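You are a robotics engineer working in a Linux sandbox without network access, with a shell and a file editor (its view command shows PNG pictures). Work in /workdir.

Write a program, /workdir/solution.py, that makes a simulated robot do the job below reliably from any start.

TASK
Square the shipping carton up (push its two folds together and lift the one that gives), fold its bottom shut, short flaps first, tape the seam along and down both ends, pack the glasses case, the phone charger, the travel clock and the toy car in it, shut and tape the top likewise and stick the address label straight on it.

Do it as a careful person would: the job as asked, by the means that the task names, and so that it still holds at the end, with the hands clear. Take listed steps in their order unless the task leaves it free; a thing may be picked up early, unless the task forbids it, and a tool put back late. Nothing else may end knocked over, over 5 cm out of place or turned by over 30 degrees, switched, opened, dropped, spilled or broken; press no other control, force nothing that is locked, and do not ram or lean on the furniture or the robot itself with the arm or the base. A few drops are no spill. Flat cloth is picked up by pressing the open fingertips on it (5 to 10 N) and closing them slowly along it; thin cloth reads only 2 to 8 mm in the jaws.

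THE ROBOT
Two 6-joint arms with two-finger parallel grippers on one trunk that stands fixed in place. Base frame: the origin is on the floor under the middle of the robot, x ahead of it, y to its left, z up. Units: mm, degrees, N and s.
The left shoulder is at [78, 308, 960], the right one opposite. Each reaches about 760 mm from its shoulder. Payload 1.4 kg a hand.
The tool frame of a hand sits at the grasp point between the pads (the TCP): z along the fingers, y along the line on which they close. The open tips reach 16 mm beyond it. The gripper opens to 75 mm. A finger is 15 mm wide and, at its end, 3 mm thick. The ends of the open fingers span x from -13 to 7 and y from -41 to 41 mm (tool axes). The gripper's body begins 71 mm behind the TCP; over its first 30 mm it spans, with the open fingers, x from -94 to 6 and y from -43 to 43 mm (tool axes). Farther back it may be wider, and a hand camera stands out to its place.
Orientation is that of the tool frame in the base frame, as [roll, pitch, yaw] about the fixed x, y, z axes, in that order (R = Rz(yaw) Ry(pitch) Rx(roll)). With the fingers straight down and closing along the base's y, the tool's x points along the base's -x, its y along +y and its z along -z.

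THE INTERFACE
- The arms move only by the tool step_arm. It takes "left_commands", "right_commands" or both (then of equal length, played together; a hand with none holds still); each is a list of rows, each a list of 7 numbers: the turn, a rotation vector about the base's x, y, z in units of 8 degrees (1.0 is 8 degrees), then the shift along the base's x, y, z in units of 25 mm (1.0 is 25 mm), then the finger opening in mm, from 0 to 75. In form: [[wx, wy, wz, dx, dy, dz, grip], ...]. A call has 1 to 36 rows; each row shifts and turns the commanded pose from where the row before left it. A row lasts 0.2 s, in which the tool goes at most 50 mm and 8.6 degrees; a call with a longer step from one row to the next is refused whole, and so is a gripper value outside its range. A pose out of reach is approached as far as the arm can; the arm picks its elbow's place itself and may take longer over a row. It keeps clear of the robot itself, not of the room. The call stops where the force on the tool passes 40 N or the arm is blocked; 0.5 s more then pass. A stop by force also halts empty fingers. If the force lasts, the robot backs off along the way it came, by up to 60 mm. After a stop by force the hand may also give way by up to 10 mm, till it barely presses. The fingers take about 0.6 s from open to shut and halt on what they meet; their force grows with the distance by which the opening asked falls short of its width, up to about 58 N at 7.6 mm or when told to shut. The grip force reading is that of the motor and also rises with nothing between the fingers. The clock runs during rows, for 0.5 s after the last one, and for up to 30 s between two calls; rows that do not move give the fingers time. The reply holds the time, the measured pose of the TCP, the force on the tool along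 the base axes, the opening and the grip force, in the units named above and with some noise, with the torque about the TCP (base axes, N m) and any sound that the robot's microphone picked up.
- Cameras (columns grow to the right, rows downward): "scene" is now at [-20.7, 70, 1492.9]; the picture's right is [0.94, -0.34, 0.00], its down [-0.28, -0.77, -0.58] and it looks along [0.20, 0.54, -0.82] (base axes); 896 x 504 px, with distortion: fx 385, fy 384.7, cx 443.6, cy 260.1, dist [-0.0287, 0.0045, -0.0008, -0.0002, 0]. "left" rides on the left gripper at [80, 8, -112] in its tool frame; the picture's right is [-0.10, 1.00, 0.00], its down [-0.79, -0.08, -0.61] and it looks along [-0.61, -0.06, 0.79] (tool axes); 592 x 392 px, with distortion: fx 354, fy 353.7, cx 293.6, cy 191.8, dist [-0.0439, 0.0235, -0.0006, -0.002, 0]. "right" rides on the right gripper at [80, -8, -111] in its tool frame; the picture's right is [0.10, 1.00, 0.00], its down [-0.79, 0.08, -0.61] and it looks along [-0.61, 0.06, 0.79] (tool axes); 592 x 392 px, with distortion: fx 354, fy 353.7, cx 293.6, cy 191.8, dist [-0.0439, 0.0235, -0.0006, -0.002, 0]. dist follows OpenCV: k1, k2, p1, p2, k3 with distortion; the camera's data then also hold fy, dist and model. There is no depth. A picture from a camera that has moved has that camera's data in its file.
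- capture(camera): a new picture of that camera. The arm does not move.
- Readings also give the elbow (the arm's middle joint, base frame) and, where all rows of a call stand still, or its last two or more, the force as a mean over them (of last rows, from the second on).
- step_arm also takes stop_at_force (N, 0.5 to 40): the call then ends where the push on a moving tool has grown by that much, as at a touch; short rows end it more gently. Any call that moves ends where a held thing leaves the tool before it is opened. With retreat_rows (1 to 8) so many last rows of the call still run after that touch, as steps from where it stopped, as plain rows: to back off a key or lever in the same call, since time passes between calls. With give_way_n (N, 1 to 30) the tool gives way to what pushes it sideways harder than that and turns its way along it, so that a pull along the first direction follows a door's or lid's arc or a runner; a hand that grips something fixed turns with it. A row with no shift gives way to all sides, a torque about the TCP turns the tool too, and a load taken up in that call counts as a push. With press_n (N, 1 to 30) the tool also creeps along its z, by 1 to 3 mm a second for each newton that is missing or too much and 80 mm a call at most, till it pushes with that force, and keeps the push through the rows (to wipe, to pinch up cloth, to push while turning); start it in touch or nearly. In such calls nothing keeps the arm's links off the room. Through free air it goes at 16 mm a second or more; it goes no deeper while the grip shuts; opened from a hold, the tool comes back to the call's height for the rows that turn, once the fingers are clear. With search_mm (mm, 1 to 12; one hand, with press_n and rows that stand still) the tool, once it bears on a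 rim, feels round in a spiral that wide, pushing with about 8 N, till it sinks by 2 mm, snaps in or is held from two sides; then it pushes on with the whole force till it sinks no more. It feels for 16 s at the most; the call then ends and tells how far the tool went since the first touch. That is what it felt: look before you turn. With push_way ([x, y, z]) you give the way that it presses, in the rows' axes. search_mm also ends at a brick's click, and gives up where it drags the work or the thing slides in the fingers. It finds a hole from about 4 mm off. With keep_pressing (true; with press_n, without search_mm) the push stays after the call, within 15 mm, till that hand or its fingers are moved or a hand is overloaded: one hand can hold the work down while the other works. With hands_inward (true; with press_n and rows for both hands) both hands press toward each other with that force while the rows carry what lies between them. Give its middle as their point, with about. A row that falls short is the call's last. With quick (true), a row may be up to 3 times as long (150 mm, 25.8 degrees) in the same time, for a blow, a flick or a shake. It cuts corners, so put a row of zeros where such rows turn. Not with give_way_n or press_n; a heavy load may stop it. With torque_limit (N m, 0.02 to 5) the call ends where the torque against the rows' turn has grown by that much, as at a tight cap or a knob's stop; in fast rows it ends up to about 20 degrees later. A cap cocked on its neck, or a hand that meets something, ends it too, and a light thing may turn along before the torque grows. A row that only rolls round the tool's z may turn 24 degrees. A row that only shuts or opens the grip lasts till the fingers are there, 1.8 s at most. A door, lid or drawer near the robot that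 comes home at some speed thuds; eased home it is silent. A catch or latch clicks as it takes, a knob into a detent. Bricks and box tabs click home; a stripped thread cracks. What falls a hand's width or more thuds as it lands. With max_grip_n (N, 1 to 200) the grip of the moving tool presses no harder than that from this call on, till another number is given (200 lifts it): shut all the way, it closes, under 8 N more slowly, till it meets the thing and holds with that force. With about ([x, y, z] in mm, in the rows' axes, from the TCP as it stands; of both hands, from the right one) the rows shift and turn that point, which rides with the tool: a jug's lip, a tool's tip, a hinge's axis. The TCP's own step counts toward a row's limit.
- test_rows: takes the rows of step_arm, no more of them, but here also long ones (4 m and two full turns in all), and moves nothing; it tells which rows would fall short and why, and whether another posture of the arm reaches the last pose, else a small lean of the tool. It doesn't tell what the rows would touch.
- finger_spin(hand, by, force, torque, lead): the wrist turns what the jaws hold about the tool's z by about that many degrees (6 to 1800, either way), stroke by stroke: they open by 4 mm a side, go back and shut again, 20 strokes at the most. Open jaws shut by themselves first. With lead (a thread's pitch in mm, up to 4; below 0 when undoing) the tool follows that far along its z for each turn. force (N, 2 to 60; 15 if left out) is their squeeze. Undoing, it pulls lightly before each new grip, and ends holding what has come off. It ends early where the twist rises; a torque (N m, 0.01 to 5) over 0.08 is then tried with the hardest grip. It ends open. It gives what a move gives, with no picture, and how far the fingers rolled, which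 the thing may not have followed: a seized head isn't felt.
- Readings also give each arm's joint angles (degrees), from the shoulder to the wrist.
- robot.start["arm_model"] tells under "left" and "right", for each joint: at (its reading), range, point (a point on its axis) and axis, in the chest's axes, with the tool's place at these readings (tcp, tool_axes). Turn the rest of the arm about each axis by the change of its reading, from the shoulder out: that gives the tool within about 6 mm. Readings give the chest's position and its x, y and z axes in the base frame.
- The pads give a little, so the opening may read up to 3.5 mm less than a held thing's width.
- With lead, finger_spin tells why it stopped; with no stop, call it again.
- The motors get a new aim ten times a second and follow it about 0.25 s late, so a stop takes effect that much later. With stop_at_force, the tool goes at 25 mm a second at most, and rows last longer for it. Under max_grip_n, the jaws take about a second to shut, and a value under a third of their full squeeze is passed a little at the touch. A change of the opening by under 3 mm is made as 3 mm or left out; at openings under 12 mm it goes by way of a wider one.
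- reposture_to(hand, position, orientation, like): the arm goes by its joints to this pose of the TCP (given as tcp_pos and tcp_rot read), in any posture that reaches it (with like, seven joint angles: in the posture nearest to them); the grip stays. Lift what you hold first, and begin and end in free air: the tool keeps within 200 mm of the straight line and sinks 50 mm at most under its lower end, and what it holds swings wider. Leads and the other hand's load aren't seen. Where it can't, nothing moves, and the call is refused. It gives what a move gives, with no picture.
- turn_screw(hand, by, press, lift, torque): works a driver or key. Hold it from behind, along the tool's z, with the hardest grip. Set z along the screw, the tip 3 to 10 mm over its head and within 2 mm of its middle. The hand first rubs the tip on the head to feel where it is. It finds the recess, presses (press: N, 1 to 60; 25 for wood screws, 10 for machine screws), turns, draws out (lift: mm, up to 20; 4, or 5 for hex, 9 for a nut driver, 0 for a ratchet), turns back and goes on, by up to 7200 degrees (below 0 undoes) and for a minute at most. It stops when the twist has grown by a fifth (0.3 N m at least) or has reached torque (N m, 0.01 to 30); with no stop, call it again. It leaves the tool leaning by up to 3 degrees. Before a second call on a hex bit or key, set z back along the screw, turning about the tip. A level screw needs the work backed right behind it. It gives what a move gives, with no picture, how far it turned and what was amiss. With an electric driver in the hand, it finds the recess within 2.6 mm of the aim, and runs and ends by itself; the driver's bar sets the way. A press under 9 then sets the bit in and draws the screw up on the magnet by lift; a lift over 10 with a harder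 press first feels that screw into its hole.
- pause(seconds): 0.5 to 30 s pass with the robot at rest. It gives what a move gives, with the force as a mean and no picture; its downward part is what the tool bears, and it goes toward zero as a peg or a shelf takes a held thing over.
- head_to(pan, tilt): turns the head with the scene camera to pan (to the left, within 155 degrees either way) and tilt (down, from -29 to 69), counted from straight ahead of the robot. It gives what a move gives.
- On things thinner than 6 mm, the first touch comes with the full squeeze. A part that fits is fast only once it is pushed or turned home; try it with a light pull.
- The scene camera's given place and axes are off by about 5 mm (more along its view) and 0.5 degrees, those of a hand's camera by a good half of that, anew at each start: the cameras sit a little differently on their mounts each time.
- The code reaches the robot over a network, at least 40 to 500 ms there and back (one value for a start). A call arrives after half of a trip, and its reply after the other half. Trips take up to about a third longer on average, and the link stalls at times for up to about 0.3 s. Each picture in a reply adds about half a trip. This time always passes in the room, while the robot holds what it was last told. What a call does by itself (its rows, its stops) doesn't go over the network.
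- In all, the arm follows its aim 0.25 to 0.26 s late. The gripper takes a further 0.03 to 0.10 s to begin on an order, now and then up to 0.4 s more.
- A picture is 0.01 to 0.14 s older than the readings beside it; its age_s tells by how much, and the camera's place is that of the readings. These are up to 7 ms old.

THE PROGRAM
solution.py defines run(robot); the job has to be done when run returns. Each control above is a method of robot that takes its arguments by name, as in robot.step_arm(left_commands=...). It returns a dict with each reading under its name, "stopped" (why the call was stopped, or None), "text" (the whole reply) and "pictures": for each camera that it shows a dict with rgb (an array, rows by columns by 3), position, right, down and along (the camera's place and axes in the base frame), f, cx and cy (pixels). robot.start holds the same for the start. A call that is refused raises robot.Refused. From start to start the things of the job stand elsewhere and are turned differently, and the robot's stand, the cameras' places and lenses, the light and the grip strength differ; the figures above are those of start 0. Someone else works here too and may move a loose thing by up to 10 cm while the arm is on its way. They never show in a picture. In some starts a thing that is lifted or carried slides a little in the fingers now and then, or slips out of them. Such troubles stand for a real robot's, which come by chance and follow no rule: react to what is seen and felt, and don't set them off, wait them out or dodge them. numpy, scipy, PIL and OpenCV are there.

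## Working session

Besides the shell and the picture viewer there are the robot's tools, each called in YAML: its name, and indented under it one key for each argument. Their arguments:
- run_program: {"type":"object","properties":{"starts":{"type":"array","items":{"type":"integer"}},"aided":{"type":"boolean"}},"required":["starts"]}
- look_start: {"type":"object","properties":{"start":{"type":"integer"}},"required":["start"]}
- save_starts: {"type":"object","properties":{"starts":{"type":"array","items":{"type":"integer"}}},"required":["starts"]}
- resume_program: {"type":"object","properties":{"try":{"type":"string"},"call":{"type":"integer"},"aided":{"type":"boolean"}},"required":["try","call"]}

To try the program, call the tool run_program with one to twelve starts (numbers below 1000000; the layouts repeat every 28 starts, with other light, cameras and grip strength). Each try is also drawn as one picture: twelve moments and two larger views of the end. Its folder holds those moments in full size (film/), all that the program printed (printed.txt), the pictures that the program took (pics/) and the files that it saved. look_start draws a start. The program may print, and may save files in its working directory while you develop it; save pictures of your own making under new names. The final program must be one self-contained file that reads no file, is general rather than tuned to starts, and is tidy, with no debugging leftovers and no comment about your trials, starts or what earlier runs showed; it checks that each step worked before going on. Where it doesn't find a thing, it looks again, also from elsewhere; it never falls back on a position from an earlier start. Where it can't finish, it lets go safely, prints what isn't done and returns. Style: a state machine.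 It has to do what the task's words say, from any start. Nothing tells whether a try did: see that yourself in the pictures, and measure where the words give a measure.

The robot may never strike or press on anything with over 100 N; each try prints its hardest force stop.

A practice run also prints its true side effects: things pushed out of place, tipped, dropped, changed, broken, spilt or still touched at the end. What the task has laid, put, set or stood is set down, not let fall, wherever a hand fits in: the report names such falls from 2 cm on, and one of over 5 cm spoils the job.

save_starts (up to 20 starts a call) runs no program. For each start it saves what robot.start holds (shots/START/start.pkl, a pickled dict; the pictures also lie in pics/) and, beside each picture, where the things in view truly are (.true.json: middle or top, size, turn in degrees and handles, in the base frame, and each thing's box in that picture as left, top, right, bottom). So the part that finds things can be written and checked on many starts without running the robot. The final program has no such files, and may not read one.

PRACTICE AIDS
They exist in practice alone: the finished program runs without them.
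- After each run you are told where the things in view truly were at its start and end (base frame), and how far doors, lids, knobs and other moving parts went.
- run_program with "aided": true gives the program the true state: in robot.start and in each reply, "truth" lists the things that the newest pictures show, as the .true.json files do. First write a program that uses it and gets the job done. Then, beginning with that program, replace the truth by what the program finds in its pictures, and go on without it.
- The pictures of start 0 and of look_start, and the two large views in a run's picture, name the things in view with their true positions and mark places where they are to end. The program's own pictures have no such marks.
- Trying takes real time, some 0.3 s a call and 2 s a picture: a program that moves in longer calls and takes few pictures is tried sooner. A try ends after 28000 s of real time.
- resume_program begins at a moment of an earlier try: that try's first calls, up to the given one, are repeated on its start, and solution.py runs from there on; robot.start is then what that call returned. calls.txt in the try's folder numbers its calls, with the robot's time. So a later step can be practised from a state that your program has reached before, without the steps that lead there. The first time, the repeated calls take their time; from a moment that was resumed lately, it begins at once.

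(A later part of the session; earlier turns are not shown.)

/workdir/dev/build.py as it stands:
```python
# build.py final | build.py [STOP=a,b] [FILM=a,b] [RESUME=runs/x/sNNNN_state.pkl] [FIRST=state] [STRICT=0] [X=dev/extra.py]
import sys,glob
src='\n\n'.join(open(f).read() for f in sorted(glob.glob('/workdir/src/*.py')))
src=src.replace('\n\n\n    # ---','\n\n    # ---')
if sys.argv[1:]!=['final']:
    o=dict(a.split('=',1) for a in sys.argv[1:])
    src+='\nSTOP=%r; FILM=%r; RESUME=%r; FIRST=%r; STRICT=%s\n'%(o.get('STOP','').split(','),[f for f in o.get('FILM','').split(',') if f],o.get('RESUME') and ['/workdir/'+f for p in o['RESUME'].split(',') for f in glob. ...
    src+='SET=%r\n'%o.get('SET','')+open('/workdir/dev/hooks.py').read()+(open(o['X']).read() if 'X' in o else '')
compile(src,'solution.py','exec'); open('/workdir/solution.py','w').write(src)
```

```bash
cd /workdir && cp -r src src_095 && python3 dev/build.py STRICT=4
```

```text
(no output)
```

run_program:
  starts: [65,66,67,68,69,70,71,72,73,74,75,76]
  aided: true

```text
start 65: the program ran to its end; ended at 1936 s after 693 calls; force stops 0; side effects: none; picture: runs/095_start65/film.png
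truly, at the start (base frame, mm): shipping carton middle [457.0, 234.0, 742.0], turned -86.0 degrees; glasses case middle [465.0, -183.0, 762.0], turned -84.0 degrees; shipping carton inside top [412.0, 231.0, 818.0], turned -86.0 degrees; phone charger middle [369.0, -112.0, 758.0], turned -90.0 degrees; travel clock middle [371.0, -188.0, 772.0], turned -81.0 degrees; toy car middle [377.0, -266.0, 763.0], turned -83.0 degrees; address label middle [604.0, -231.0, 815.0], turned -71.0 degrees; shipping carton back bottom flap middle [378.0, 79.0, 751.0], turned to 0.0 degrees (shut 90.0, open 0.0); lost property tray middle [419.0, -186.0, 747.0], turned -86.0 degrees; shipping carton front bottom flap middle [368.0, 228.0, 742.0], turned to 0.0 degrees (shut 90.0, open 0.0); shipping carton left bottom flap middle [370.0, 264.0, 748.0], turned to 0.0 degrees (shut 90.0, open 0.0); shipping carton right bottom flap middle [384.0, 44.0, 744.0], turned to -0.0 degrees (shut 90.0, open 0.0); shipping carton back wall middle [467.0, 84.0, 751.0], turned to 178.0 degrees (shut 90.0, open 0.0); shipping carton left wall middle [455.0, 269.0, 748.0], turned to 2.0 degrees (shut 90.0, open 0.0); shipping carton right wall middle [469.0, 49.0, 744.0], turned to 2.0 degrees (shut 90.0, open 0.0); shipping carton back top flap middle [555.0, 90.0, 751.0], turned to 0.0 degrees (shut 90.0, open 0.0)
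truly, at the end (base frame, mm): shipping carton middle [538.0, 118.0, 792.0], turned -34.0 degrees; address label middle [457.0, 57.0, 845.0], turned -123.0 degrees
truly, parts that move: shipping carton back bottom flap turns from 90 (shut) to 0 (open) degrees: 0 at the start, -3.5 to 90.3 on the way, 90 at the end; shipping carton front bottom flap turns from 90 (shut) to 0 (open) degrees: 0 at the start, -1.5 to 90.3 on the way, 90 at the end; shipping carton left bottom flap turns from 90 (shut) to 0 (open) degrees: 0 at the start, -0.1 to 164.4 on the way, 89.7 at the end; shipping carton right bottom flap turns from 90 (shut) to 0 (open) degrees: -0 at the start, -0.2 to 163.9 on the way, 89.7 at the end; shipping carton back wall turns from 90 (shut) to 0 (open) degrees: 178 at the start, 45 to 178 on the way, 88.4 at the end; shipping carton left wall turns from 90 (shut) to 0 (open) degrees: 2 at the start, 2 to 135 on the way, 91.6 at the end; shipping carton right wall turns from 90 (shut) to 0 (open) degrees: 2 at the start, 2 to 92.2 on the way, 91.6 at the end; shipping carton back top flap turns from 90 (shut) to 0 (open) degrees: 0 at the start, -4.3 to 90.3 on the way, 90.3 at the end

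start 66: the program ran to its end; ended at 199 s after 106 calls; force stops 0; side effects: none; picture: runs/095_start66/film.png
truly, at the start (base frame, mm): glasses case middle [438.0, -317.0, 762.0], turned -81.0 degrees; shipping carton inside top [457.0, 83.0, 818.0], turned -96.0 degrees; phone charger middle [338.0, -251.0, 758.0], turned -87.0 degrees; travel clock middle [344.0, -327.0, 772.0], turned -78.0 degrees; toy car middle [354.0, -404.0, 763.0], turned -80.0 degrees; address label middle [580.0, -325.0, 815.0], turned -82.0 degrees; shipping carton left bottom flap middle [421.0, 122.0, 748.0], turned to 0.0 degrees (shut 90.0, open 0.0); shipping carton front bottom flap middle [413.0, 88.0, 742.0], turned to 0.0 degrees (shut 90.0, open 0.0); shipping carton back bottom flap middle [398.0, -61.0, 751.0], turned to 0.0 degrees (shut 90.0, open 0.0); shipping carton left wall middle [505.0, 113.0, 748.0], turned to 2.0 degrees (shut 90.0, open 0.0); shipping carton right bottom flap middle [398.0, -97.0, 744.0], turned to -0.0 degrees (shut 90.0, open 0.0); shipping carton back wall middle [486.0, -71.0, 751.0], turned to 178.0 degrees (shut 90.0, open 0.0); red tape gun middle [485.0, 282.0, 769.0], turned -5.0 degrees; shipping carton right wall middle [482.0, -106.0, 744.0], turned to 2.0 degrees (shut 90.0, open 0.0); shipping carton left top flap middle [590.0, 105.0, 748.0], turned to 0.0 degrees (shut 90.0, open 0.0); shipping carton front top flap middle [590.0, 69.0, 742.0], turned to 0.0 degrees (shut 90.0, open 0.0)
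truly, at the end (base frame, mm): glasses case middle [439.0, -324.0, 762.0], turned -82.0 degrees; shipping carton inside top [387.0, 24.0, 818.0], turned -37.0 degrees; phone charger middle [342.0, -256.0, 758.0], turned -89.0 degrees; travel clock middle [346.0, -331.0, 772.0], turned -79.0 degrees; address label middle [580.0, -325.0, 815.0], turned -82.0 degrees; shipping carton front bottom flap middle [360.0, -11.0, 742.0], turned to 0.0 degrees (shut 90.0, open 0.0); shipping carton left bottom flap middle [334.0, 13.0, 748.0], turned to 0.0 degrees (shut 90.0, open 0.0); shipping carton right wall middle [561.0, -52.0, 744.0], turned to 2.0 degrees (shut 90.0, open 0.0); shipping carton back bottom flap middle [479.0, -102.0, 751.0], turned to -0.0 degrees (shut 90.0, open 0.0); shipping carton back wall middle [533.0, -31.0, 751.0], turned to 178.0 degrees (shut 90.0, open 0.0); shipping carton left wall middle [386.0, 81.0, 748.0], turned to 2.0 degrees (shut 90.0, open 0.0); shipping carton right top flap middle [612.0, 16.0, 744.0], turned to 0.0 degrees (shut 90.0, open 0.0); shipping carton back top flap middle [587.0, 40.0, 751.0], turned to -0.7 degrees (shut 90.0, open 0.0); label feeder middle [606.0, -322.0, 777.0], turned -82.0 degrees; shipping carton front top flap middle [467.0, 130.0, 742.0], turned to 0.0 degrees (shut 90.0, open 0.0); shipping carton left top flap middle [437.0, 148.0, 748.0], turned to 0.0 degrees (shut 90.0, open 0.0)
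truly, parts that move: shipping carton left bottom flap turns from 90 (shut) to 0 (open) degrees: 0 at the start, 0 to 0 on the way, 0 at the end; shipping carton front bottom flap turns from 90 (shut) to 0 (open) degrees: 0 at the start, 0 to 0 on the way, 0 at the end; shipping carton back bottom flap turns from 90 (shut) to 0 (open) degrees: 0 at the start, 0 to 0 on the way, -0 at the end; shipping carton left wall turns from 90 (shut) to 0 (open) degrees: 2 at the start, 2 to 2 on the way, 2 at the end; shipping carton right bottom flap turns from 90 (shut) to 0 (open) degrees: -0 at the start, -0 to -0 on the way, -0 at the end; shipping carton back wall turns from 90 (shut) to 0 (open) degrees: 178 at the start, 178 to 178 on the way, 178 at the end; shipping carton right wall turns from 90 (shut) to 0 (open) degrees: 2 at the start, 2 to 2 on the way, 2 at the end; shipping carton left top flap turns from 90 (shut) to 0 (open) degrees: 0 at the start, 0 to 0 on the way, 0 at the end
73 square_up the arm was stopped (out of reach)
84 square_up the arm was stopped (out of reach)
95 square_up the arm was stopped (out of reach)
106 square_up the arm was stopped (out of reach)

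start 67: the program ran to its end; ended at 1798 s after 713 calls; force stops 0; side effects: none; picture: runs/095_start67/film.png
truly, at the start (base frame, mm): shipping carton middle [526.0, 170.0, 742.0], turned -94.0 degrees; glasses case middle [596.0, -256.0, 762.0], turned -63.0 degrees; shipping carton inside top [481.0, 174.0, 818.0], turned -94.0 degrees; phone charger middle [482.0, -224.0, 758.0], turned -69.0 degrees; travel clock middle [510.0, -294.0, 772.0], turned -60.0 degrees; toy car middle [543.0, -365.0, 763.0], turned -62.0 degrees; address label middle [741.0, -232.0, 815.0], turned -79.0 degrees; shipping carton front bottom flap middle [437.0, 177.0, 742.0], turned to 0.0 degrees (shut 90.0, open 0.0); shipping carton back bottom flap middle [426.0, 28.0, 751.0], turned to 0.0 degrees (shut 90.0, open 0.0); shipping carton left bottom flap middle [443.0, 212.0, 748.0], turned to 0.0 degrees (shut 90.0, open 0.0); shipping carton right bottom flap middle [427.0, -8.0, 744.0], turned to -0.0 degrees (shut 90.0, open 0.0); lost property tray middle [555.0, -276.0, 747.0], turned -65.0 degrees; shipping carton left wall middle [528.0, 205.0, 748.0], turned to 2.0 degrees (shut 90.0, open 0.0); shipping carton back wall middle [514.0, 21.0, 751.0], turned to 178.0 degrees (shut 90.0, open 0.0); shipping carton right wall middle [512.0, -14.0, 744.0], turned to 2.0 degrees (shut 90.0, open 0.0); shipping carton right top flap middle [596.0, -21.0, 744.0], turned to -0.0 degrees (shut 90.0, open 0.0)
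truly, at the end (base frame, mm): shipping carton middle [578.0, 49.0, 792.0], turned -47.0 degrees; address label middle [473.0, 8.0, 845.0], turned -136.0 degrees
truly, parts that move: shipping carton front bottom flap turns from 90 (shut) to 0 (open) degrees: 0 at the start, -0.8 to 90.3 on the way, 90 at the end; shipping carton back bottom flap turns from 90 (shut) to 0 (open) degrees: 0 at the start, -2.3 to 90.3 on the way, 90 at the end; shipping carton left bottom flap turns from 90 (shut) to 0 (open) degrees: 0 at the start, -0.3 to 162.5 on the way, 89.7 at the end; shipping carton right bottom flap turns from 90 (shut) to 0 (open) degrees: -0 at the start, -0.4 to 166.1 on the way, 89.7 at the end; shipping carton left wall turns from 90 (shut) to 0 (open) degrees: 2 at the start, 2 to 135 on the way, 89.9 at the end; shipping carton back wall turns from 90 (shut) to 0 (open) degrees: 178 at the start, 45 to 178 on the way, 90.1 at the end; shipping carton right wall turns from 90 (shut) to 0 (open) degrees: 2 at the start, 2 to 90 on the way, 89.9 at the end; shipping carton right top flap turns from 90 (shut) to 0 (open) degrees: -0 at the start, -0.4 to 136.6 on the way, 90 at the end

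start 68: the program ran to its end; ended at 2148 s after 783 calls; force stops 0; side effects: none; picture: runs/095_start68/film.png
truly, at the start (base frame, mm): glasses case middle [432.0, -372.0, 762.0], turned -94.0 degrees; shipping carton inside top [429.0, 78.0, 818.0], turned -117.0 degrees; phone charger middle [350.0, -285.0, 758.0], turned -100.0 degrees; travel clock middle [339.0, -360.0, 772.0], turned -91.0 degrees; toy car middle [330.0, -437.0, 763.0], turned -93.0 degrees; address label middle [554.0, -431.0, 815.0], turned -96.0 degrees; shipping carton back bottom flap middle [321.0, -35.0, 751.0], turned to 0.0 degrees (shut 90.0, open 0.0); lost property tray middle [386.0, -367.0, 747.0], turned -96.0 degrees; shipping carton front bottom flap middle [390.0, 98.0, 742.0], turned to 0.0 degrees (shut 90.0, open 0.0); shipping carton back wall middle [400.0, -76.0, 751.0], turned to 178.0 degrees (shut 90.0, open 0.0); shipping carton left bottom flap middle [410.0, 128.0, 748.0], turned to 0.0 degrees (shut 90.0, open 0.0); shipping carton right wall middle [384.0, -107.0, 744.0], turned to 2.0 degrees (shut 90.0, open 0.0); shipping carton right top flap middle [460.0, -146.0, 744.0], turned to -0.0 degrees (shut 90.0, open 0.0); shipping carton back top flap middle [479.0, -117.0, 751.0], turned to 0.0 degrees (shut 90.0, open 0.0); shipping carton left wall middle [485.0, 89.0, 748.0], turned to 2.0 degrees (shut 90.0, open 0.0); label feeder middle [580.0, -434.0, 777.0], turned -96.0 degrees
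truly, at the end (base frame, mm): shipping carton middle [551.0, 103.0, 792.0], turned -38.0 degrees; address label middle [455.0, 47.0, 845.0], turned -126.0 degrees
truly, parts that move: shipping carton back bottom flap turns from 90 (shut) to 0 (open) degrees: 0 at the start, -1.9 to 90.3 on the way, 90 at the end; shipping carton front bottom flap turns from 90 (shut) to 0 (open) degrees: 0 at the start, 0 to 90.4 on the way, 90 at the end; shipping carton back wall turns from 90 (shut) to 0 (open) degrees: 178 at the start, 45 to 178 on the way, 92.5 at the end; shipping carton left bottom flap turns from 90 (shut) to 0 (open) degrees: 0 at the start, -0.6 to 165.5 on the way, 89.7 at the end; shipping carton right wall turns from 90 (shut) to 0 (open) degrees: 2 at the start, 2 to 88.8 on the way, 87.5 at the end; shipping carton right top flap turns from 90 (shut) to 0 (open) degrees: -0 at the start, -1.5 to 165.4 on the way, 90 at the end; shipping carton back top flap turns from 90 (shut) to 0 (open) degrees: 0 at the start, -3.3 to 90.3 on the way, 90.3 at the end; shipping carton left wall turns from 90 (shut) to 0 (open) degrees: 2 at the start, 2 to 135 on the way, 87.5 at the end
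192 tape something is in the hand's way
464 pack the arm was stopped (stopped in row 6 (right hand)
583 tape the arm was stopped (stopped in row 7 (left hand):
691 tape the tape has not stuck all the way

start 69: the program ran to its end; ended at 292 s after 134 calls; force stops 3, the hardest at 44 N; side effects: none; picture: runs/095_start69/film.png
truly, at the start (base frame, mm): glasses case middle [209.0, -406.0, 762.0], turned 87.0 degrees; phone charger middle [293.0, -491.0, 758.0], turned 81.0 degrees; travel clock middle [303.0, -416.0, 772.0], turned 90.0 degrees; toy car middle [309.0, -338.0, 763.0], turned 88.0 degrees; address label middle [490.0, -402.0, 815.0], turned -94.0 degrees; shipping carton back bottom flap middle [265.0, 22.0, 751.0], turned to 0.0 degrees (shut 90.0, open 0.0); shipping carton back wall middle [337.0, -30.0, 751.0], turned to 178.0 degrees (shut 90.0, open 0.0); shipping carton right wall middle [316.0, -59.0, 744.0], turned to 2.0 degrees (shut 90.0, open 0.0); shipping carton front bottom flap middle [354.0, 143.0, 742.0], turned to 0.0 degrees (shut 90.0, open 0.0); shipping carton back top flap middle [409.0, -82.0, 751.0], turned to 0.0 degrees (shut 90.0, open 0.0); shipping carton left bottom flap middle [378.0, 170.0, 748.0], turned to 0.0 degrees (shut 90.0, open 0.0); shipping carton right top flap middle [385.0, -108.0, 744.0], turned to -0.0 degrees (shut 90.0, open 0.0); shipping carton left wall middle [446.0, 120.0, 748.0], turned to 2.0 degrees (shut 90.0, open 0.0); lost property tray middle [255.0, -410.0, 747.0], turned 85.0 degrees; shipping carton front top flap middle [497.0, 39.0, 742.0], turned to 0.0 degrees (shut 90.0, open 0.0); shipping carton left top flap middle [515.0, 69.0, 748.0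], turned to 0.0 degrees (shut 90.0, open 0.0)
truly, at the end (base frame, mm): glasses case middle [209.0, -406.0, 762.0], turned 87.0 degrees; shipping carton inside top [404.0, 133.0, 818.0], turned -119.0 degrees; travel clock middle [303.0, -416.0, 772.0], turned 90.0 degrees; toy car middle [309.0, -338.0, 763.0], turned 88.0 degrees; address label middle [490.0, -402.0, 815.0], turned -94.0 degrees; shipping carton front bottom flap middle [366.0, 155.0, 742.0], turned to 0.1 degrees (shut 90.0, open 0.0); shipping carton right wall middle [353.0, -50.0, 744.0], turned to 2.0 degrees (shut 90.0, open 0.0); shipping carton left bottom flap middle [386.0, 184.0, 748.0], turned to -0.2 degrees (shut 90.0, open 0.0); shipping carton right bottom flap middle [279.0, -8.0, 744.0], turned to -0.0 degrees (shut 90.0, open 0.0); shipping carton back wall middle [370.0, -19.0, 751.0], turned to 178.0 degrees (shut 90.0, open 0.0); shipping carton back bottom flap middle [293.0, 24.0, 751.0], turned to 0.0 degrees (shut 90.0, open 0.0); shipping carton right top flap middle [427.0, -91.0, 744.0], turned to 0.1 degrees (shut 90.0, open 0.0); shipping carton back top flap middle [448.0, -63.0, 751.0], turned to 0.0 degrees (shut 90.0, open 0.0); shipping carton left wall middle [461.0, 142.0, 748.0], turned to 2.0 degrees (shut 90.0, open 0.0); shipping carton left top flap middle [535.0, 101.0, 748.0], turned to 0.0 degrees (shut 90.0, open 0.0); shipping carton front top flap middle [521.0, 68.0, 742.0], turned to 0.3 degrees (shut 90.0, open 0.0)
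truly, parts that move: shipping carton back bottom flap turns from 90 (shut) to 0 (open) degrees: 0 at the start, 0 to 0 on the way, 0 at the end; shipping carton back wall turns from 90 (shut) to 0 (open) degrees: 178 at the start, 158.5 to 178 on the way, 178 at the end; shipping carton right wall turns from 90 (shut) to 0 (open) degrees: 2 at the start, 2 to 2 on the way, 2 at the end; shipping carton front bottom flap turns from 90 (shut) to 0 (open) degrees: 0 at the start, 0 to 0.1 on the way, 0.1 at the end; shipping carton back top flap turns from 90 (shut) to 0 (open) degrees: 0 at the start, 0 to 0 on the way, 0 at the end; shipping carton left bottom flap turns from 90 (shut) to 0 (open) degrees: 0 at the start, -0.2 to 0 on the way, -0.2 at the end; shipping carton right top flap turns from 90 (shut) to 0 (open) degrees: -0 at the start, -0 to 0.1 on the way, 0.1 at the end; shipping carton left wall turns from 90 (shut) to 0 (open) degrees: 2 at the start, 2 to 21.5 on the way, 2 at the end
59 square_up the arm was stopped (stopped in row 7 (left hand):
74 square_up the arm was stopped (stopped in row 7 (left hand):
112 square_up the finger has slipped off the fold
134 square_up the arm was stopped (stopped in row 7 (left hand):

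start 70: the program ran to its end; ended at 1279 s after 450 calls; force stops 0; side effects: none; picture: runs/095_start70/film.png
truly, at the start (base frame, mm): glasses case middle [553.0, -133.0, 762.0], turned -78.0 degrees; shipping carton inside top [381.0, 265.0, 818.0], turned -93.0 degrees; phone charger middle [450.0, -73.0, 758.0], turned -84.0 degrees; travel clock middle [460.0, -148.0, 772.0], turned -75.0 degrees; toy car middle [474.0, -225.0, 763.0], turned -77.0 degrees; shipping carton right bottom flap middle [329.0, 83.0, 744.0], turned to -0.0 degrees (shut 90.0, open 0.0); shipping carton back bottom flap middle [328.0, 118.0, 751.0], turned to 0.0 degrees (shut 90.0, open 0.0); shipping carton right wall middle [414.0, 77.0, 744.0], turned to 2.0 degrees (shut 90.0, open 0.0); shipping carton front bottom flap middle [336.0, 268.0, 742.0], turned to 0.0 degrees (shut 90.0, open 0.0); shipping carton back wall middle [416.0, 113.0, 751.0], turned to 178.0 degrees (shut 90.0, open 0.0); shipping carton left bottom flap middle [342.0, 302.0, 748.0], turned to 0.0 degrees (shut 90.0, open 0.0); shipping carton left wall middle [427.0, 297.0, 748.0], turned to 2.0 degrees (shut 90.0, open 0.0); lost property tray middle [508.0, -142.0, 747.0], turned -80.0 degrees; shipping carton right top flap middle [499.0, 73.0, 744.0], turned to -0.0 degrees (shut 90.0, open 0.0); shipping carton back top flap middle [505.0, 107.0, 751.0], turned to 0.0 degrees (shut 90.0, open 0.0); shipping carton front top flap middle [514.0, 257.0, 742.0], turned to 0.0 degrees (shut 90.0, open 0.0)
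truly, at the end (base frame, mm): shipping carton middle [564.0, 201.0, 866.0], turned 151.0 degrees; glasses case middle [553.0, -133.0, 762.0], turned -78.0 degrees; shipping carton inside top [527.0, 134.0, 911.0], turned 151.0 degrees; phone charger middle [450.0, -73.0, 758.0], turned -84.0 degrees; travel clock middle [460.0, -148.0, 772.0], turned -75.0 degrees; toy car middle [474.0, -225.0, 763.0], turned -77.0 degrees; address label middle [684.0, -139.0, 815.0], turned -106.0 degrees; shipping carton right bottom flap middle [462.0, 170.0, 913.0], turned to 90.8 degrees (shut 90.0, open 0.0)
truly, parts that move: shipping carton right bottom flap turns from 90 (shut) to 0 (open) degrees: -0 at the start, -0.7 to 165.4 on the way, 90.8 at the end; shipping carton back bottom flap turns from 90 (shut) to 0 (open) degrees: 0 at the start, -1.7 to 90.4 on the way, 90.4 at the end; shipping carton right wall turns from 90 (shut) to 0 (open) degrees: 2 at the start, 2 to 92.4 on the way, 90 at the end; shipping carton front bottom flap turns from 90 (shut) to 0 (open) degrees: 0 at the start, -1.8 to 90.4 on the way, 90.2 at the end; shipping carton back wall turns from 90 (shut) to 0 (open) degrees: 178 at the start, 45 to 178 on the way, 90 at the end; shipping carton left bottom flap turns from 90 (shut) to 0 (open) degrees: 0 at the start, -0.5 to 164.5 on the way, 90.5 at the end; shipping carton left wall turns from 90 (shut) to 0 (open) degrees: 2 at the start, 2 to 135 on the way, 90 at the end; shipping carton right top flap turns from 90 (shut) to 0 (open) degrees: -0 at the start, -0 to -0 on the way, 0 at the end
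283 tape the hands have no room
348 tape the tape has not stuck all the way
403 tape the tape has not stuck all the way
450 tape the tape has not stuck all the way

start 71: the program ran to its end; ended at 1687 s after 658 calls; force stops 0; side effects: none; picture: runs/095_start71/film.png
truly, at the start (base frame, mm): shipping carton middle [429.0, 206.0, 742.0], turned 14.0 degrees; glasses case middle [446.0, -167.0, 762.0], turned 96.0 degrees; shipping carton inside top [440.0, 163.0, 818.0], turned 14.0 degrees; phone charger middle [541.0, -239.0, 758.0], turned 90.0 degrees; travel clock middle [540.0, -164.0, 772.0], turned 99.0 degrees; toy car middle [535.0, -86.0, 763.0], turned 97.0 degrees; address label middle [714.0, -111.0, 815.0], turned -48.0 degrees; shipping carton left wall middle [395.0, 198.0, 748.0], turned to 2.0 degrees (shut 90.0, open 0.0); shipping carton left top flap middle [375.0, 280.0, 748.0], turned to 0.0 degrees (shut 90.0, open 0.0); shipping carton left bottom flap middle [415.0, 115.0, 748.0], turned to 0.0 degrees (shut 90.0, open 0.0); shipping carton front top flap middle [408.0, 292.0, 742.0], turned to 0.0 degrees (shut 90.0, open 0.0); shipping carton front bottom flap middle [450.0, 120.0, 742.0], turned to 0.0 degrees (shut 90.0, open 0.0); shipping carton back wall middle [575.0, 241.0, 751.0], turned to 178.0 degrees (shut 90.0, open 0.0); shipping carton back top flap middle [554.0, 328.0, 751.0], turned to 0.0 degrees (shut 90.0, open 0.0); shipping carton back bottom flap middle [596.0, 155.0, 751.0], turned to 0.0 degrees (shut 90.0, open 0.0); red tape gun middle [462.0, 453.0, 769.0], turned 16.0 degrees
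truly, at the end (base frame, mm): address label middle [714.0, -111.0, 815.0], turned -48.0 degrees
truly, parts that move: shipping carton left wall turns from 90 (shut) to 0 (open) degrees: 2 at the start, 2 to 135 on the way, 87.4 at the end; shipping carton left top flap turns from 90 (shut) to 0 (open) degrees: 0 at the start, -0.6 to 131.8 on the way, 90 at the end; shipping carton left bottom flap turns from 90 (shut) to 0 (open) degrees: 0 at the start, 0 to 164.3 on the way, 89.7 at the end; shipping carton front top flap turns from 90 (shut) to 0 (open) degrees: 0 at the start, -0.8 to 90.3 on the way, 90.2 at the end; shipping carton front bottom flap turns from 90 (shut) to 0 (open) degrees: 0 at the start, 0 to 90.3 on the way, 90 at the end; shipping carton back wall turns from 90 (shut) to 0 (open) degrees: 178 at the start, 45 to 178 on the way, 92.6 at the end; shipping carton back top flap turns from 90 (shut) to 0 (open) degrees: 0 at the start, -5 to 90.3 on the way, 90.3 at the end; shipping carton back bottom flap turns from 90 (shut) to 0 (open) degrees: 0 at the start, -1 to 90.3 on the way, 90 at the end

start 72: the program ran to its end; ended at 460 s after 159 calls; force stops 0; side effects: none; picture: runs/095_start72/film.png
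truly, at the start (base frame, mm): shipping carton middle [359.0, 252.0, 742.0], turned -77.0 degrees; glasses case middle [534.0, -170.0, 762.0], turned -78.0 degrees; shipping carton inside top [316.0, 242.0, 818.0], turned -77.0 degrees; phone charger middle [432.0, -108.0, 758.0], turned -84.0 degrees; travel clock middle [441.0, -183.0, 772.0], turned -75.0 degrees; toy car middle [454.0, -260.0, 763.0], turned -77.0 degrees; address label middle [675.0, -112.0, 815.0], turned -87.0 degrees; shipping carton back bottom flap middle [307.0, 86.0, 751.0], turned to 0.0 degrees (shut 90.0, open 0.0); shipping carton back wall middle [393.0, 106.0, 751.0], turned to 178.0 degrees (shut 90.0, open 0.0); shipping carton front bottom flap middle [273.0, 232.0, 742.0], turned to 0.0 degrees (shut 90.0, open 0.0); shipping carton right bottom flap middle [318.0, 53.0, 744.0], turned to -0.0 degrees (shut 90.0, open 0.0); shipping carton left bottom flap middle [269.0, 267.0, 748.0], turned to 0.0 degrees (shut 90.0, open 0.0); shipping carton left wall middle [351.0, 287.0, 748.0], turned to 2.0 degrees (shut 90.0, open 0.0); shipping carton back top flap middle [480.0, 127.0, 751.0], turned to 0.0 degrees (shut 90.0, open 0.0); shipping carton front top flap middle [446.0, 273.0, 742.0], turned to 0.0 degrees (shut 90.0, open 0.0); shipping carton left top flap middle [434.0, 306.0, 748.0], turned to 0.0 degrees (shut 90.0, open 0.0)
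truly, at the end (base frame, mm): shipping carton middle [373.0, 261.0, 866.0], turned -93.0 degrees; glasses case middle [534.0, -170.0, 762.0], turned -78.0 degrees; shipping carton inside top [449.0, 258.0, 911.0], turned -93.0 degrees; phone charger middle [432.0, -108.0, 758.0], turned -84.0 degrees; travel clock middle [441.0, -183.0, 772.0], turned -75.0 degrees; toy car middle [454.0, -260.0, 763.0], turned -77.0 degrees; address label middle [675.0, -112.0, 815.0], turned -87.0 degrees; shipping carton front bottom flap middle [373.0, 261.0, 955.0], turned to 0.4 degrees (shut 90.0, open 0.0); shipping carton left bottom flap middle [453.0, 357.0, 951.0], turned to 0.8 degrees (shut 90.0, open 0.0); shipping carton back bottom flap middle [522.0, 231.0, 955.0], turned to 1.4 degrees (shut 90.0, open 0.0); shipping carton right bottom flap middle [442.0, 133.0, 951.0], turned to -1.1 degrees (shut 90.0, open 0.0); shipping carton left wall middle [453.0, 358.0, 866.0], turned to 80.8 degrees (shut 90.0, open 0.0)
truly, parts that move: shipping carton back bottom flap turns from 90 (shut) to 0 (open) degrees: 0 at the start, -0.8 to 1.4 on the way, 1.4 at the end; shipping carton back wall turns from 90 (shut) to 0 (open) degrees: 178 at the start, 45 to 178 on the way, 99.2 at the end; shipping carton front bottom flap turns from 90 (shut) to 0 (open) degrees: 0 at the start, 0 to 0.5 on the way, 0.4 at the end; shipping carton right bottom flap turns from 90 (shut) to 0 (open) degrees: -0 at the start, -1.1 to 0.6 on the way, -1.1 at the end; shipping carton left bottom flap turns from 90 (shut) to 0 (open) degrees: 0 at the start, -0.7 to 0.8 on the way, 0.8 at the end; shipping carton left wall turns from 90 (shut) to 0 (open) degrees: 2 at the start, 2 to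 135 on the way, 80.8 at the end; shipping carton back top flap turns from 90 (shut) to 0 (open) degrees: 0 at the start, -1.7 to 1.4 on the way, 1.4 at the end; shipping carton front top flap turns from 90 (shut) to 0 (open) degrees: 0 at the start, -0.4 to 1.2 on the way, -0.4 at the end
113 fold_short_flaps the carton is out of square
128 fold_short_flaps the carton is out of square
143 fold_short_flaps the carton is out of square
159 fold_short_flaps the carton is out of square

start 73: the program ran to its end; ended at 1590 s after 720 calls; force stops 0; side effects: none; picture: runs/095_start73/film.png
truly, at the start (base frame, mm): shipping carton middle [499.0, 9.0, 742.0], turned -78.0 degrees; glasses case middle [363.0, -372.0, 762.0], turned 3.0 degrees; shipping carton inside top [455.0, -1.0, 818.0], turned -78.0 degrees; phone charger middle [288.0, -465.0, 758.0], turned -3.0 degrees; travel clock middle [363.0, -466.0, 772.0], turned 6.0 degrees; toy car middle [441.0, -465.0, 763.0], turned 4.0 degrees; address label middle [574.0, -423.0, 815.0], turned -84.0 degrees; shipping carton left bottom flap middle [409.0, 25.0, 748.0], turned to 0.0 degrees (shut 90.0, open 0.0); shipping carton front bottom flap middle [412.0, -10.0, 742.0], turned to 0.0 degrees (shut 90.0, open 0.0); shipping carton left wall middle [492.0, 43.0, 748.0], turned to 2.0 degrees (shut 90.0, open 0.0); shipping carton back bottom flap middle [443.0, -156.0, 751.0], turned to 0.0 degrees (shut 90.0, open 0.0); lost property tray middle [364.0, -418.0, 747.0], turned 1.0 degrees; shipping carton right bottom flap middle [454.0, -190.0, 744.0], turned to -0.0 degrees (shut 90.0, open 0.0); shipping carton back wall middle [530.0, -138.0, 751.0], turned to 178.0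 degrees (shut 90.0, open 0.0); shipping carton left top flap middle [575.0, 61.0, 748.0], turned to 0.0 degrees (shut 90.0, open 0.0); shipping carton front top flap middle [586.0, 27.0, 742.0], turned to 0.0 degrees (shut 90.0, open 0.0)
truly, at the end (base frame, mm): shipping carton middle [556.0, 97.0, 792.0], turned -39.0 degrees; address label middle [461.0, 38.0, 845.0], turned -128.0 degrees
truly, parts that move: shipping carton left bottom flap turns from 90 (shut) to 0 (open) degrees: 0 at the start, -0.4 to 163.8 on the way, 89.7 at the end; shipping carton front bottom flap turns from 90 (shut) to 0 (open) degrees: 0 at the start, 0 to 90.3 on the way, 90 at the end; shipping carton left wall turns from 90 (shut) to 0 (open) degrees: 2 at the start, 2 to 135 on the way, 87.4 at the end; shipping carton back bottom flap turns from 90 (shut) to 0 (open) degrees: 0 at the start, -1.3 to 90.3 on the way, 90 at the end; shipping carton right bottom flap turns from 90 (shut) to 0 (open) degrees: -0 at the start, -0.4 to 164.8 on the way, 89.7 at the end; shipping carton back wall turns from 90 (shut) to 0 (open) degrees: 178 at the start, 45 to 178 on the way, 92.6 at the end; shipping carton left top flap turns from 90 (shut) to 0 (open) degrees: 0 at the start, 0 to 132.6 on the way, 90 at the end; shipping carton front top flap turns from 90 (shut) to 0 (open) degrees: 0 at the start, 0 to 90.3 on the way, 90.2 at the end
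288 tape the tape has not stuck all the way
620 tape the tape has not stuck all the way

start 74: the program ran to its end; ended at 1805 s after 684 calls; force stops 0; side effects: none; picture: runs/095_start74/film.png
truly, at the start (base frame, mm): glasses case middle [569.0, -282.0, 762.0], turned -95.0 degrees; phone charger middle [488.0, -195.0, 758.0], turned -101.0 degrees; travel clock middle [476.0, -270.0, 772.0], turned -92.0 degrees; toy car middle [467.0, -347.0, 763.0], turned -94.0 degrees; address label middle [725.0, -243.0, 815.0], turned -56.0 degrees; shipping carton back bottom flap middle [391.0, 60.0, 751.0], turned to 0.0 degrees (shut 90.0, open 0.0); shipping carton front bottom flap middle [401.0, 209.0, 742.0], turned to 0.0 degrees (shut 90.0, open 0.0); shipping carton back wall middle [480.0, 54.0, 751.0], turned to 178.0 degrees (shut 90.0, open 0.0); shipping carton left bottom flap middle [407.0, 244.0, 748.0], turned to 0.0 degrees (shut 90.0, open 0.0); shipping carton right wall middle [477.0, 19.0, 744.0], turned to 2.0 degrees (shut 90.0, open 0.0); shipping carton left wall middle [492.0, 239.0, 748.0], turned to 2.0 degrees (shut 90.0, open 0.0); lost property tray middle [523.0, -277.0, 747.0], turned -97.0 degrees; shipping carton back top flap middle [568.0, 48.0, 751.0], turned to 0.0 degrees (shut 90.0, open 0.0); shipping carton right top flap middle [562.0, 13.0, 744.0], turned to -0.0 degrees (shut 90.0, open 0.0); shipping carton front top flap middle [578.0, 198.0, 742.0], turned to 0.0 degrees (shut 90.0, open 0.0); shipping carton left top flap middle [576.0, 233.0, 748.0], turned to 0.0 degrees (shut 90.0, open 0.0)
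truly, at the end (base frame, mm): address label middle [545.0, -55.0, 845.0], turned 33.0 degrees
truly, parts that move: shipping carton back bottom flap turns from 90 (shut) to 0 (open) degrees: 0 at the start, -1.8 to 90.3 on the way, 90 at the end; shipping carton front bottom flap turns from 90 (shut) to 0 (open) degrees: 0 at the start, 0 to 90.3 on the way, 90 at the end; shipping carton back wall turns from 90 (shut) to 0 (open) degrees: 178 at the start, 45 to 178 on the way, 92.6 at the end; shipping carton left bottom flap turns from 90 (shut) to 0 (open) degrees: 0 at the start, -0.5 to 162.4 on the way, 89.7 at the end; shipping carton right wall turns from 90 (shut) to 0 (open) degrees: 2 at the start, 2 to 92.4 on the way, 87.4 at the end; shipping carton left wall turns from 90 (shut) to 0 (open) degrees: 2 at the start, 2 to 135 on the way, 87.4 at the end; shipping carton back top flap turns from 90 (shut) to 0 (open) degrees: 0 at the start, -3.6 to 90.3 on the way, 90.3 at the end; shipping carton right top flap turns from 90 (shut) to 0 (open) degrees: -0 at the start, -0 to 162.2 on the way, 90 at the end
368 pack the arm was stopped (stopped in row 7 (right hand)

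start 75: the program ran to its end; ended at 2033 s after 751 calls; force stops 0; side effects: none; picture: runs/095_start75/film.png
truly, at the start (base frame, mm): glasses case middle [472.0, -229.0, 762.0], turned 90.0 degrees; shipping carton inside top [492.0, 222.0, 818.0], turned -94.0 degrees; phone charger middle [559.0, -309.0, 758.0], turned 84.0 degrees; travel clock middle [565.0, -234.0, 772.0], turned 93.0 degrees; toy car middle [568.0, -156.0, 763.0], turned 91.0 degrees; shipping carton right bottom flap middle [439.0, 40.0, 744.0], turned to -0.0 degrees (shut 90.0, open 0.0); shipping carton back bottom flap middle [438.0, 75.0, 751.0], turned to 0.0 degrees (shut 90.0, open 0.0); shipping carton front bottom flap middle [448.0, 225.0, 742.0], turned to 0.0 degrees (shut 90.0, open 0.0); lost property tray middle [517.0, -230.0, 747.0], turned 88.0 degrees; shipping carton right wall middle [524.0, 34.0, 744.0], turned to 2.0 degrees (shut 90.0, open 0.0); shipping carton left bottom flap middle [455.0, 260.0, 748.0], turned to 0.0 degrees (shut 90.0, open 0.0); shipping carton back wall middle [526.0, 69.0, 751.0], turned to 178.0 degrees (shut 90.0, open 0.0); shipping carton left wall middle [539.0, 254.0, 748.0], turned to 2.0 degrees (shut 90.0, open 0.0); shipping carton right top flap middle [609.0, 28.0, 744.0], turned to -0.0 degrees (shut 90.0, open 0.0); shipping carton back top flap middle [615.0, 63.0, 751.0], turned to 0.0 degrees (shut 90.0, open 0.0); shipping carton front top flap middle [625.0, 213.0, 742.0], turned to 0.0 degrees (shut 90.0, open 0.0)
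truly, at the end (base frame, mm): address label middle [480.0, 36.0, 845.0], turned -130.0 degrees
truly, parts that move: shipping carton right bottom flap turns from 90 (shut) to 0 (open) degrees: -0 at the start, -0.3 to 163.2 on the way, 89.7 at the end; shipping carton back bottom flap turns from 90 (shut) to 0 (open) degrees: 0 at the start, -1.9 to 90.3 on the way, 90 at the end; shipping carton front bottom flap turns from 90 (shut) to 0 (open) degrees: 0 at the start, -0.1 to 90.3 on the way, 90 at the end; shipping carton right wall turns from 90 (shut) to 0 (open) degrees: 2 at the start, 2 to 89.1 on the way, 89.1 at the end; shipping carton left bottom flap turns from 90 (shut) to 0 (open) degrees: 0 at the start, -0.3 to 163.6 on the way, 89.7 at the end; shipping carton back wall turns from 90 (shut) to 0 (open) degrees: 178 at the start, 45 to 178 on the way, 90.9 at the end; shipping carton left wall turns from 90 (shut) to 0 (open) degrees: 2 at the start, 2 to 135 on the way, 89.1 at the end; shipping carton right top flap turns from 90 (shut) to 0 (open) degrees: -0 at the start, -1.5 to 146.7 on the way, 90 at the end
501 fold_long_flaps the hands have no room
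542 fold_long_flaps the hands have no room

start 76: the program ran to its end; ended at 1936 s after 878 calls; force stops 0; side effects: none; picture: runs/095_start76/film.png
truly, at the start (base frame, mm): glasses case middle [382.0, -348.0, 762.0], turned 86.0 degrees; shipping carton inside top [502.0, 72.0, 818.0], turned -103.0 degrees; phone charger middle [464.0, -435.0, 758.0], turned 80.0 degrees; travel clock middle [475.0, -360.0, 772.0], turned 89.0 degrees; toy car middle [483.0, -282.0, 763.0], turned 87.0 degrees; address label middle [596.0, -297.0, 815.0], turned -96.0 degrees; shipping carton back bottom flap middle [425.0, -64.0, 751.0], turned to 0.0 degrees (shut 90.0, open 0.0); shipping carton front bottom flap middle [459.0, 82.0, 742.0], turned to 0.0 degrees (shut 90.0, open 0.0); shipping carton left bottom flap middle [471.0, 116.0, 748.0], turned to 0.0 degrees (shut 90.0, open 0.0); shipping carton right bottom flap middle [421.0, -99.0, 744.0], turned to -0.0 degrees (shut 90.0, open 0.0); lost property tray middle [428.0, -353.0, 747.0], turned 84.0 degrees; shipping carton right wall middle [504.0, -118.0, 744.0], turned to 2.0 degrees (shut 90.0, open 0.0); shipping carton back wall middle [512.0, -84.0, 751.0], turned to 178.0 degrees (shut 90.0, open 0.0); shipping carton left wall middle [553.0, 97.0, 748.0], turned to 2.0 degrees (shut 90.0, open 0.0); shipping carton right top flap middle [587.0, -137.0, 744.0], turned to -0.0 degrees (shut 90.0, open 0.0); label feeder middle [621.0, -300.0, 777.0], turned -96.0 degrees
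truly, at the end (base frame, mm): shipping carton middle [564.0, 193.0, 792.0], turned -35.0 degrees; shipping carton inside top [520.0, 130.0, 748.0], turned -35.0 degrees; address label middle [631.0, -166.0, 740.0], turned -147.0 degrees
truly, parts that move: shipping carton back bottom flap turns from 90 (shut) to 0 (open) degrees: 0 at the start, -3.7 to 90.3 on the way, 90 at the end; shipping carton front bottom flap turns from 90 (shut) to 0 (open) degrees: 0 at the start, -3.1 to 90.3 on the way, 90 at the end; shipping carton left bottom flap turns from 90 (shut) to 0 (open) degrees: 0 at the start, -0.1 to 167.2 on the way, 89.7 at the end; shipping carton right bottom flap turns from 90 (shut) to 0 (open) degrees: -0 at the start, -0 to 165.4 on the way, 89.7 at the end; shipping carton right wall turns from 90 (shut) to 0 (open) degrees: 2 at the start, 2 to 88.5 on the way, 87.4 at the end; shipping carton back wall turns from 90 (shut) to 0 (open) degrees: 178 at the start, 45 to 178 on the way, 92.6 at the end; shipping carton left wall turns from 90 (shut) to 0 (open) degrees: 2 at the start, 2 to 135 on the way, 87.4 at the end; shipping carton right top flap turns from 90 (shut) to 0 (open) degrees: -0 at the start, -0 to 166.2 on the way, 90.6 at the end
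208 tape the arm was stopped (stopped in row 7 (left hand):
396 pack the arm was stopped (stopped in row 9 (right hand)
421 pack the arm was stopped (stopped in row 7 (right hand)
694 tape the tape has not stuck all the way
772 stick_label the label is not in the hand
804 take_label the label is not to be seen
849 take_label the label is not to be seen
878 take_label the label is not to be seen
```

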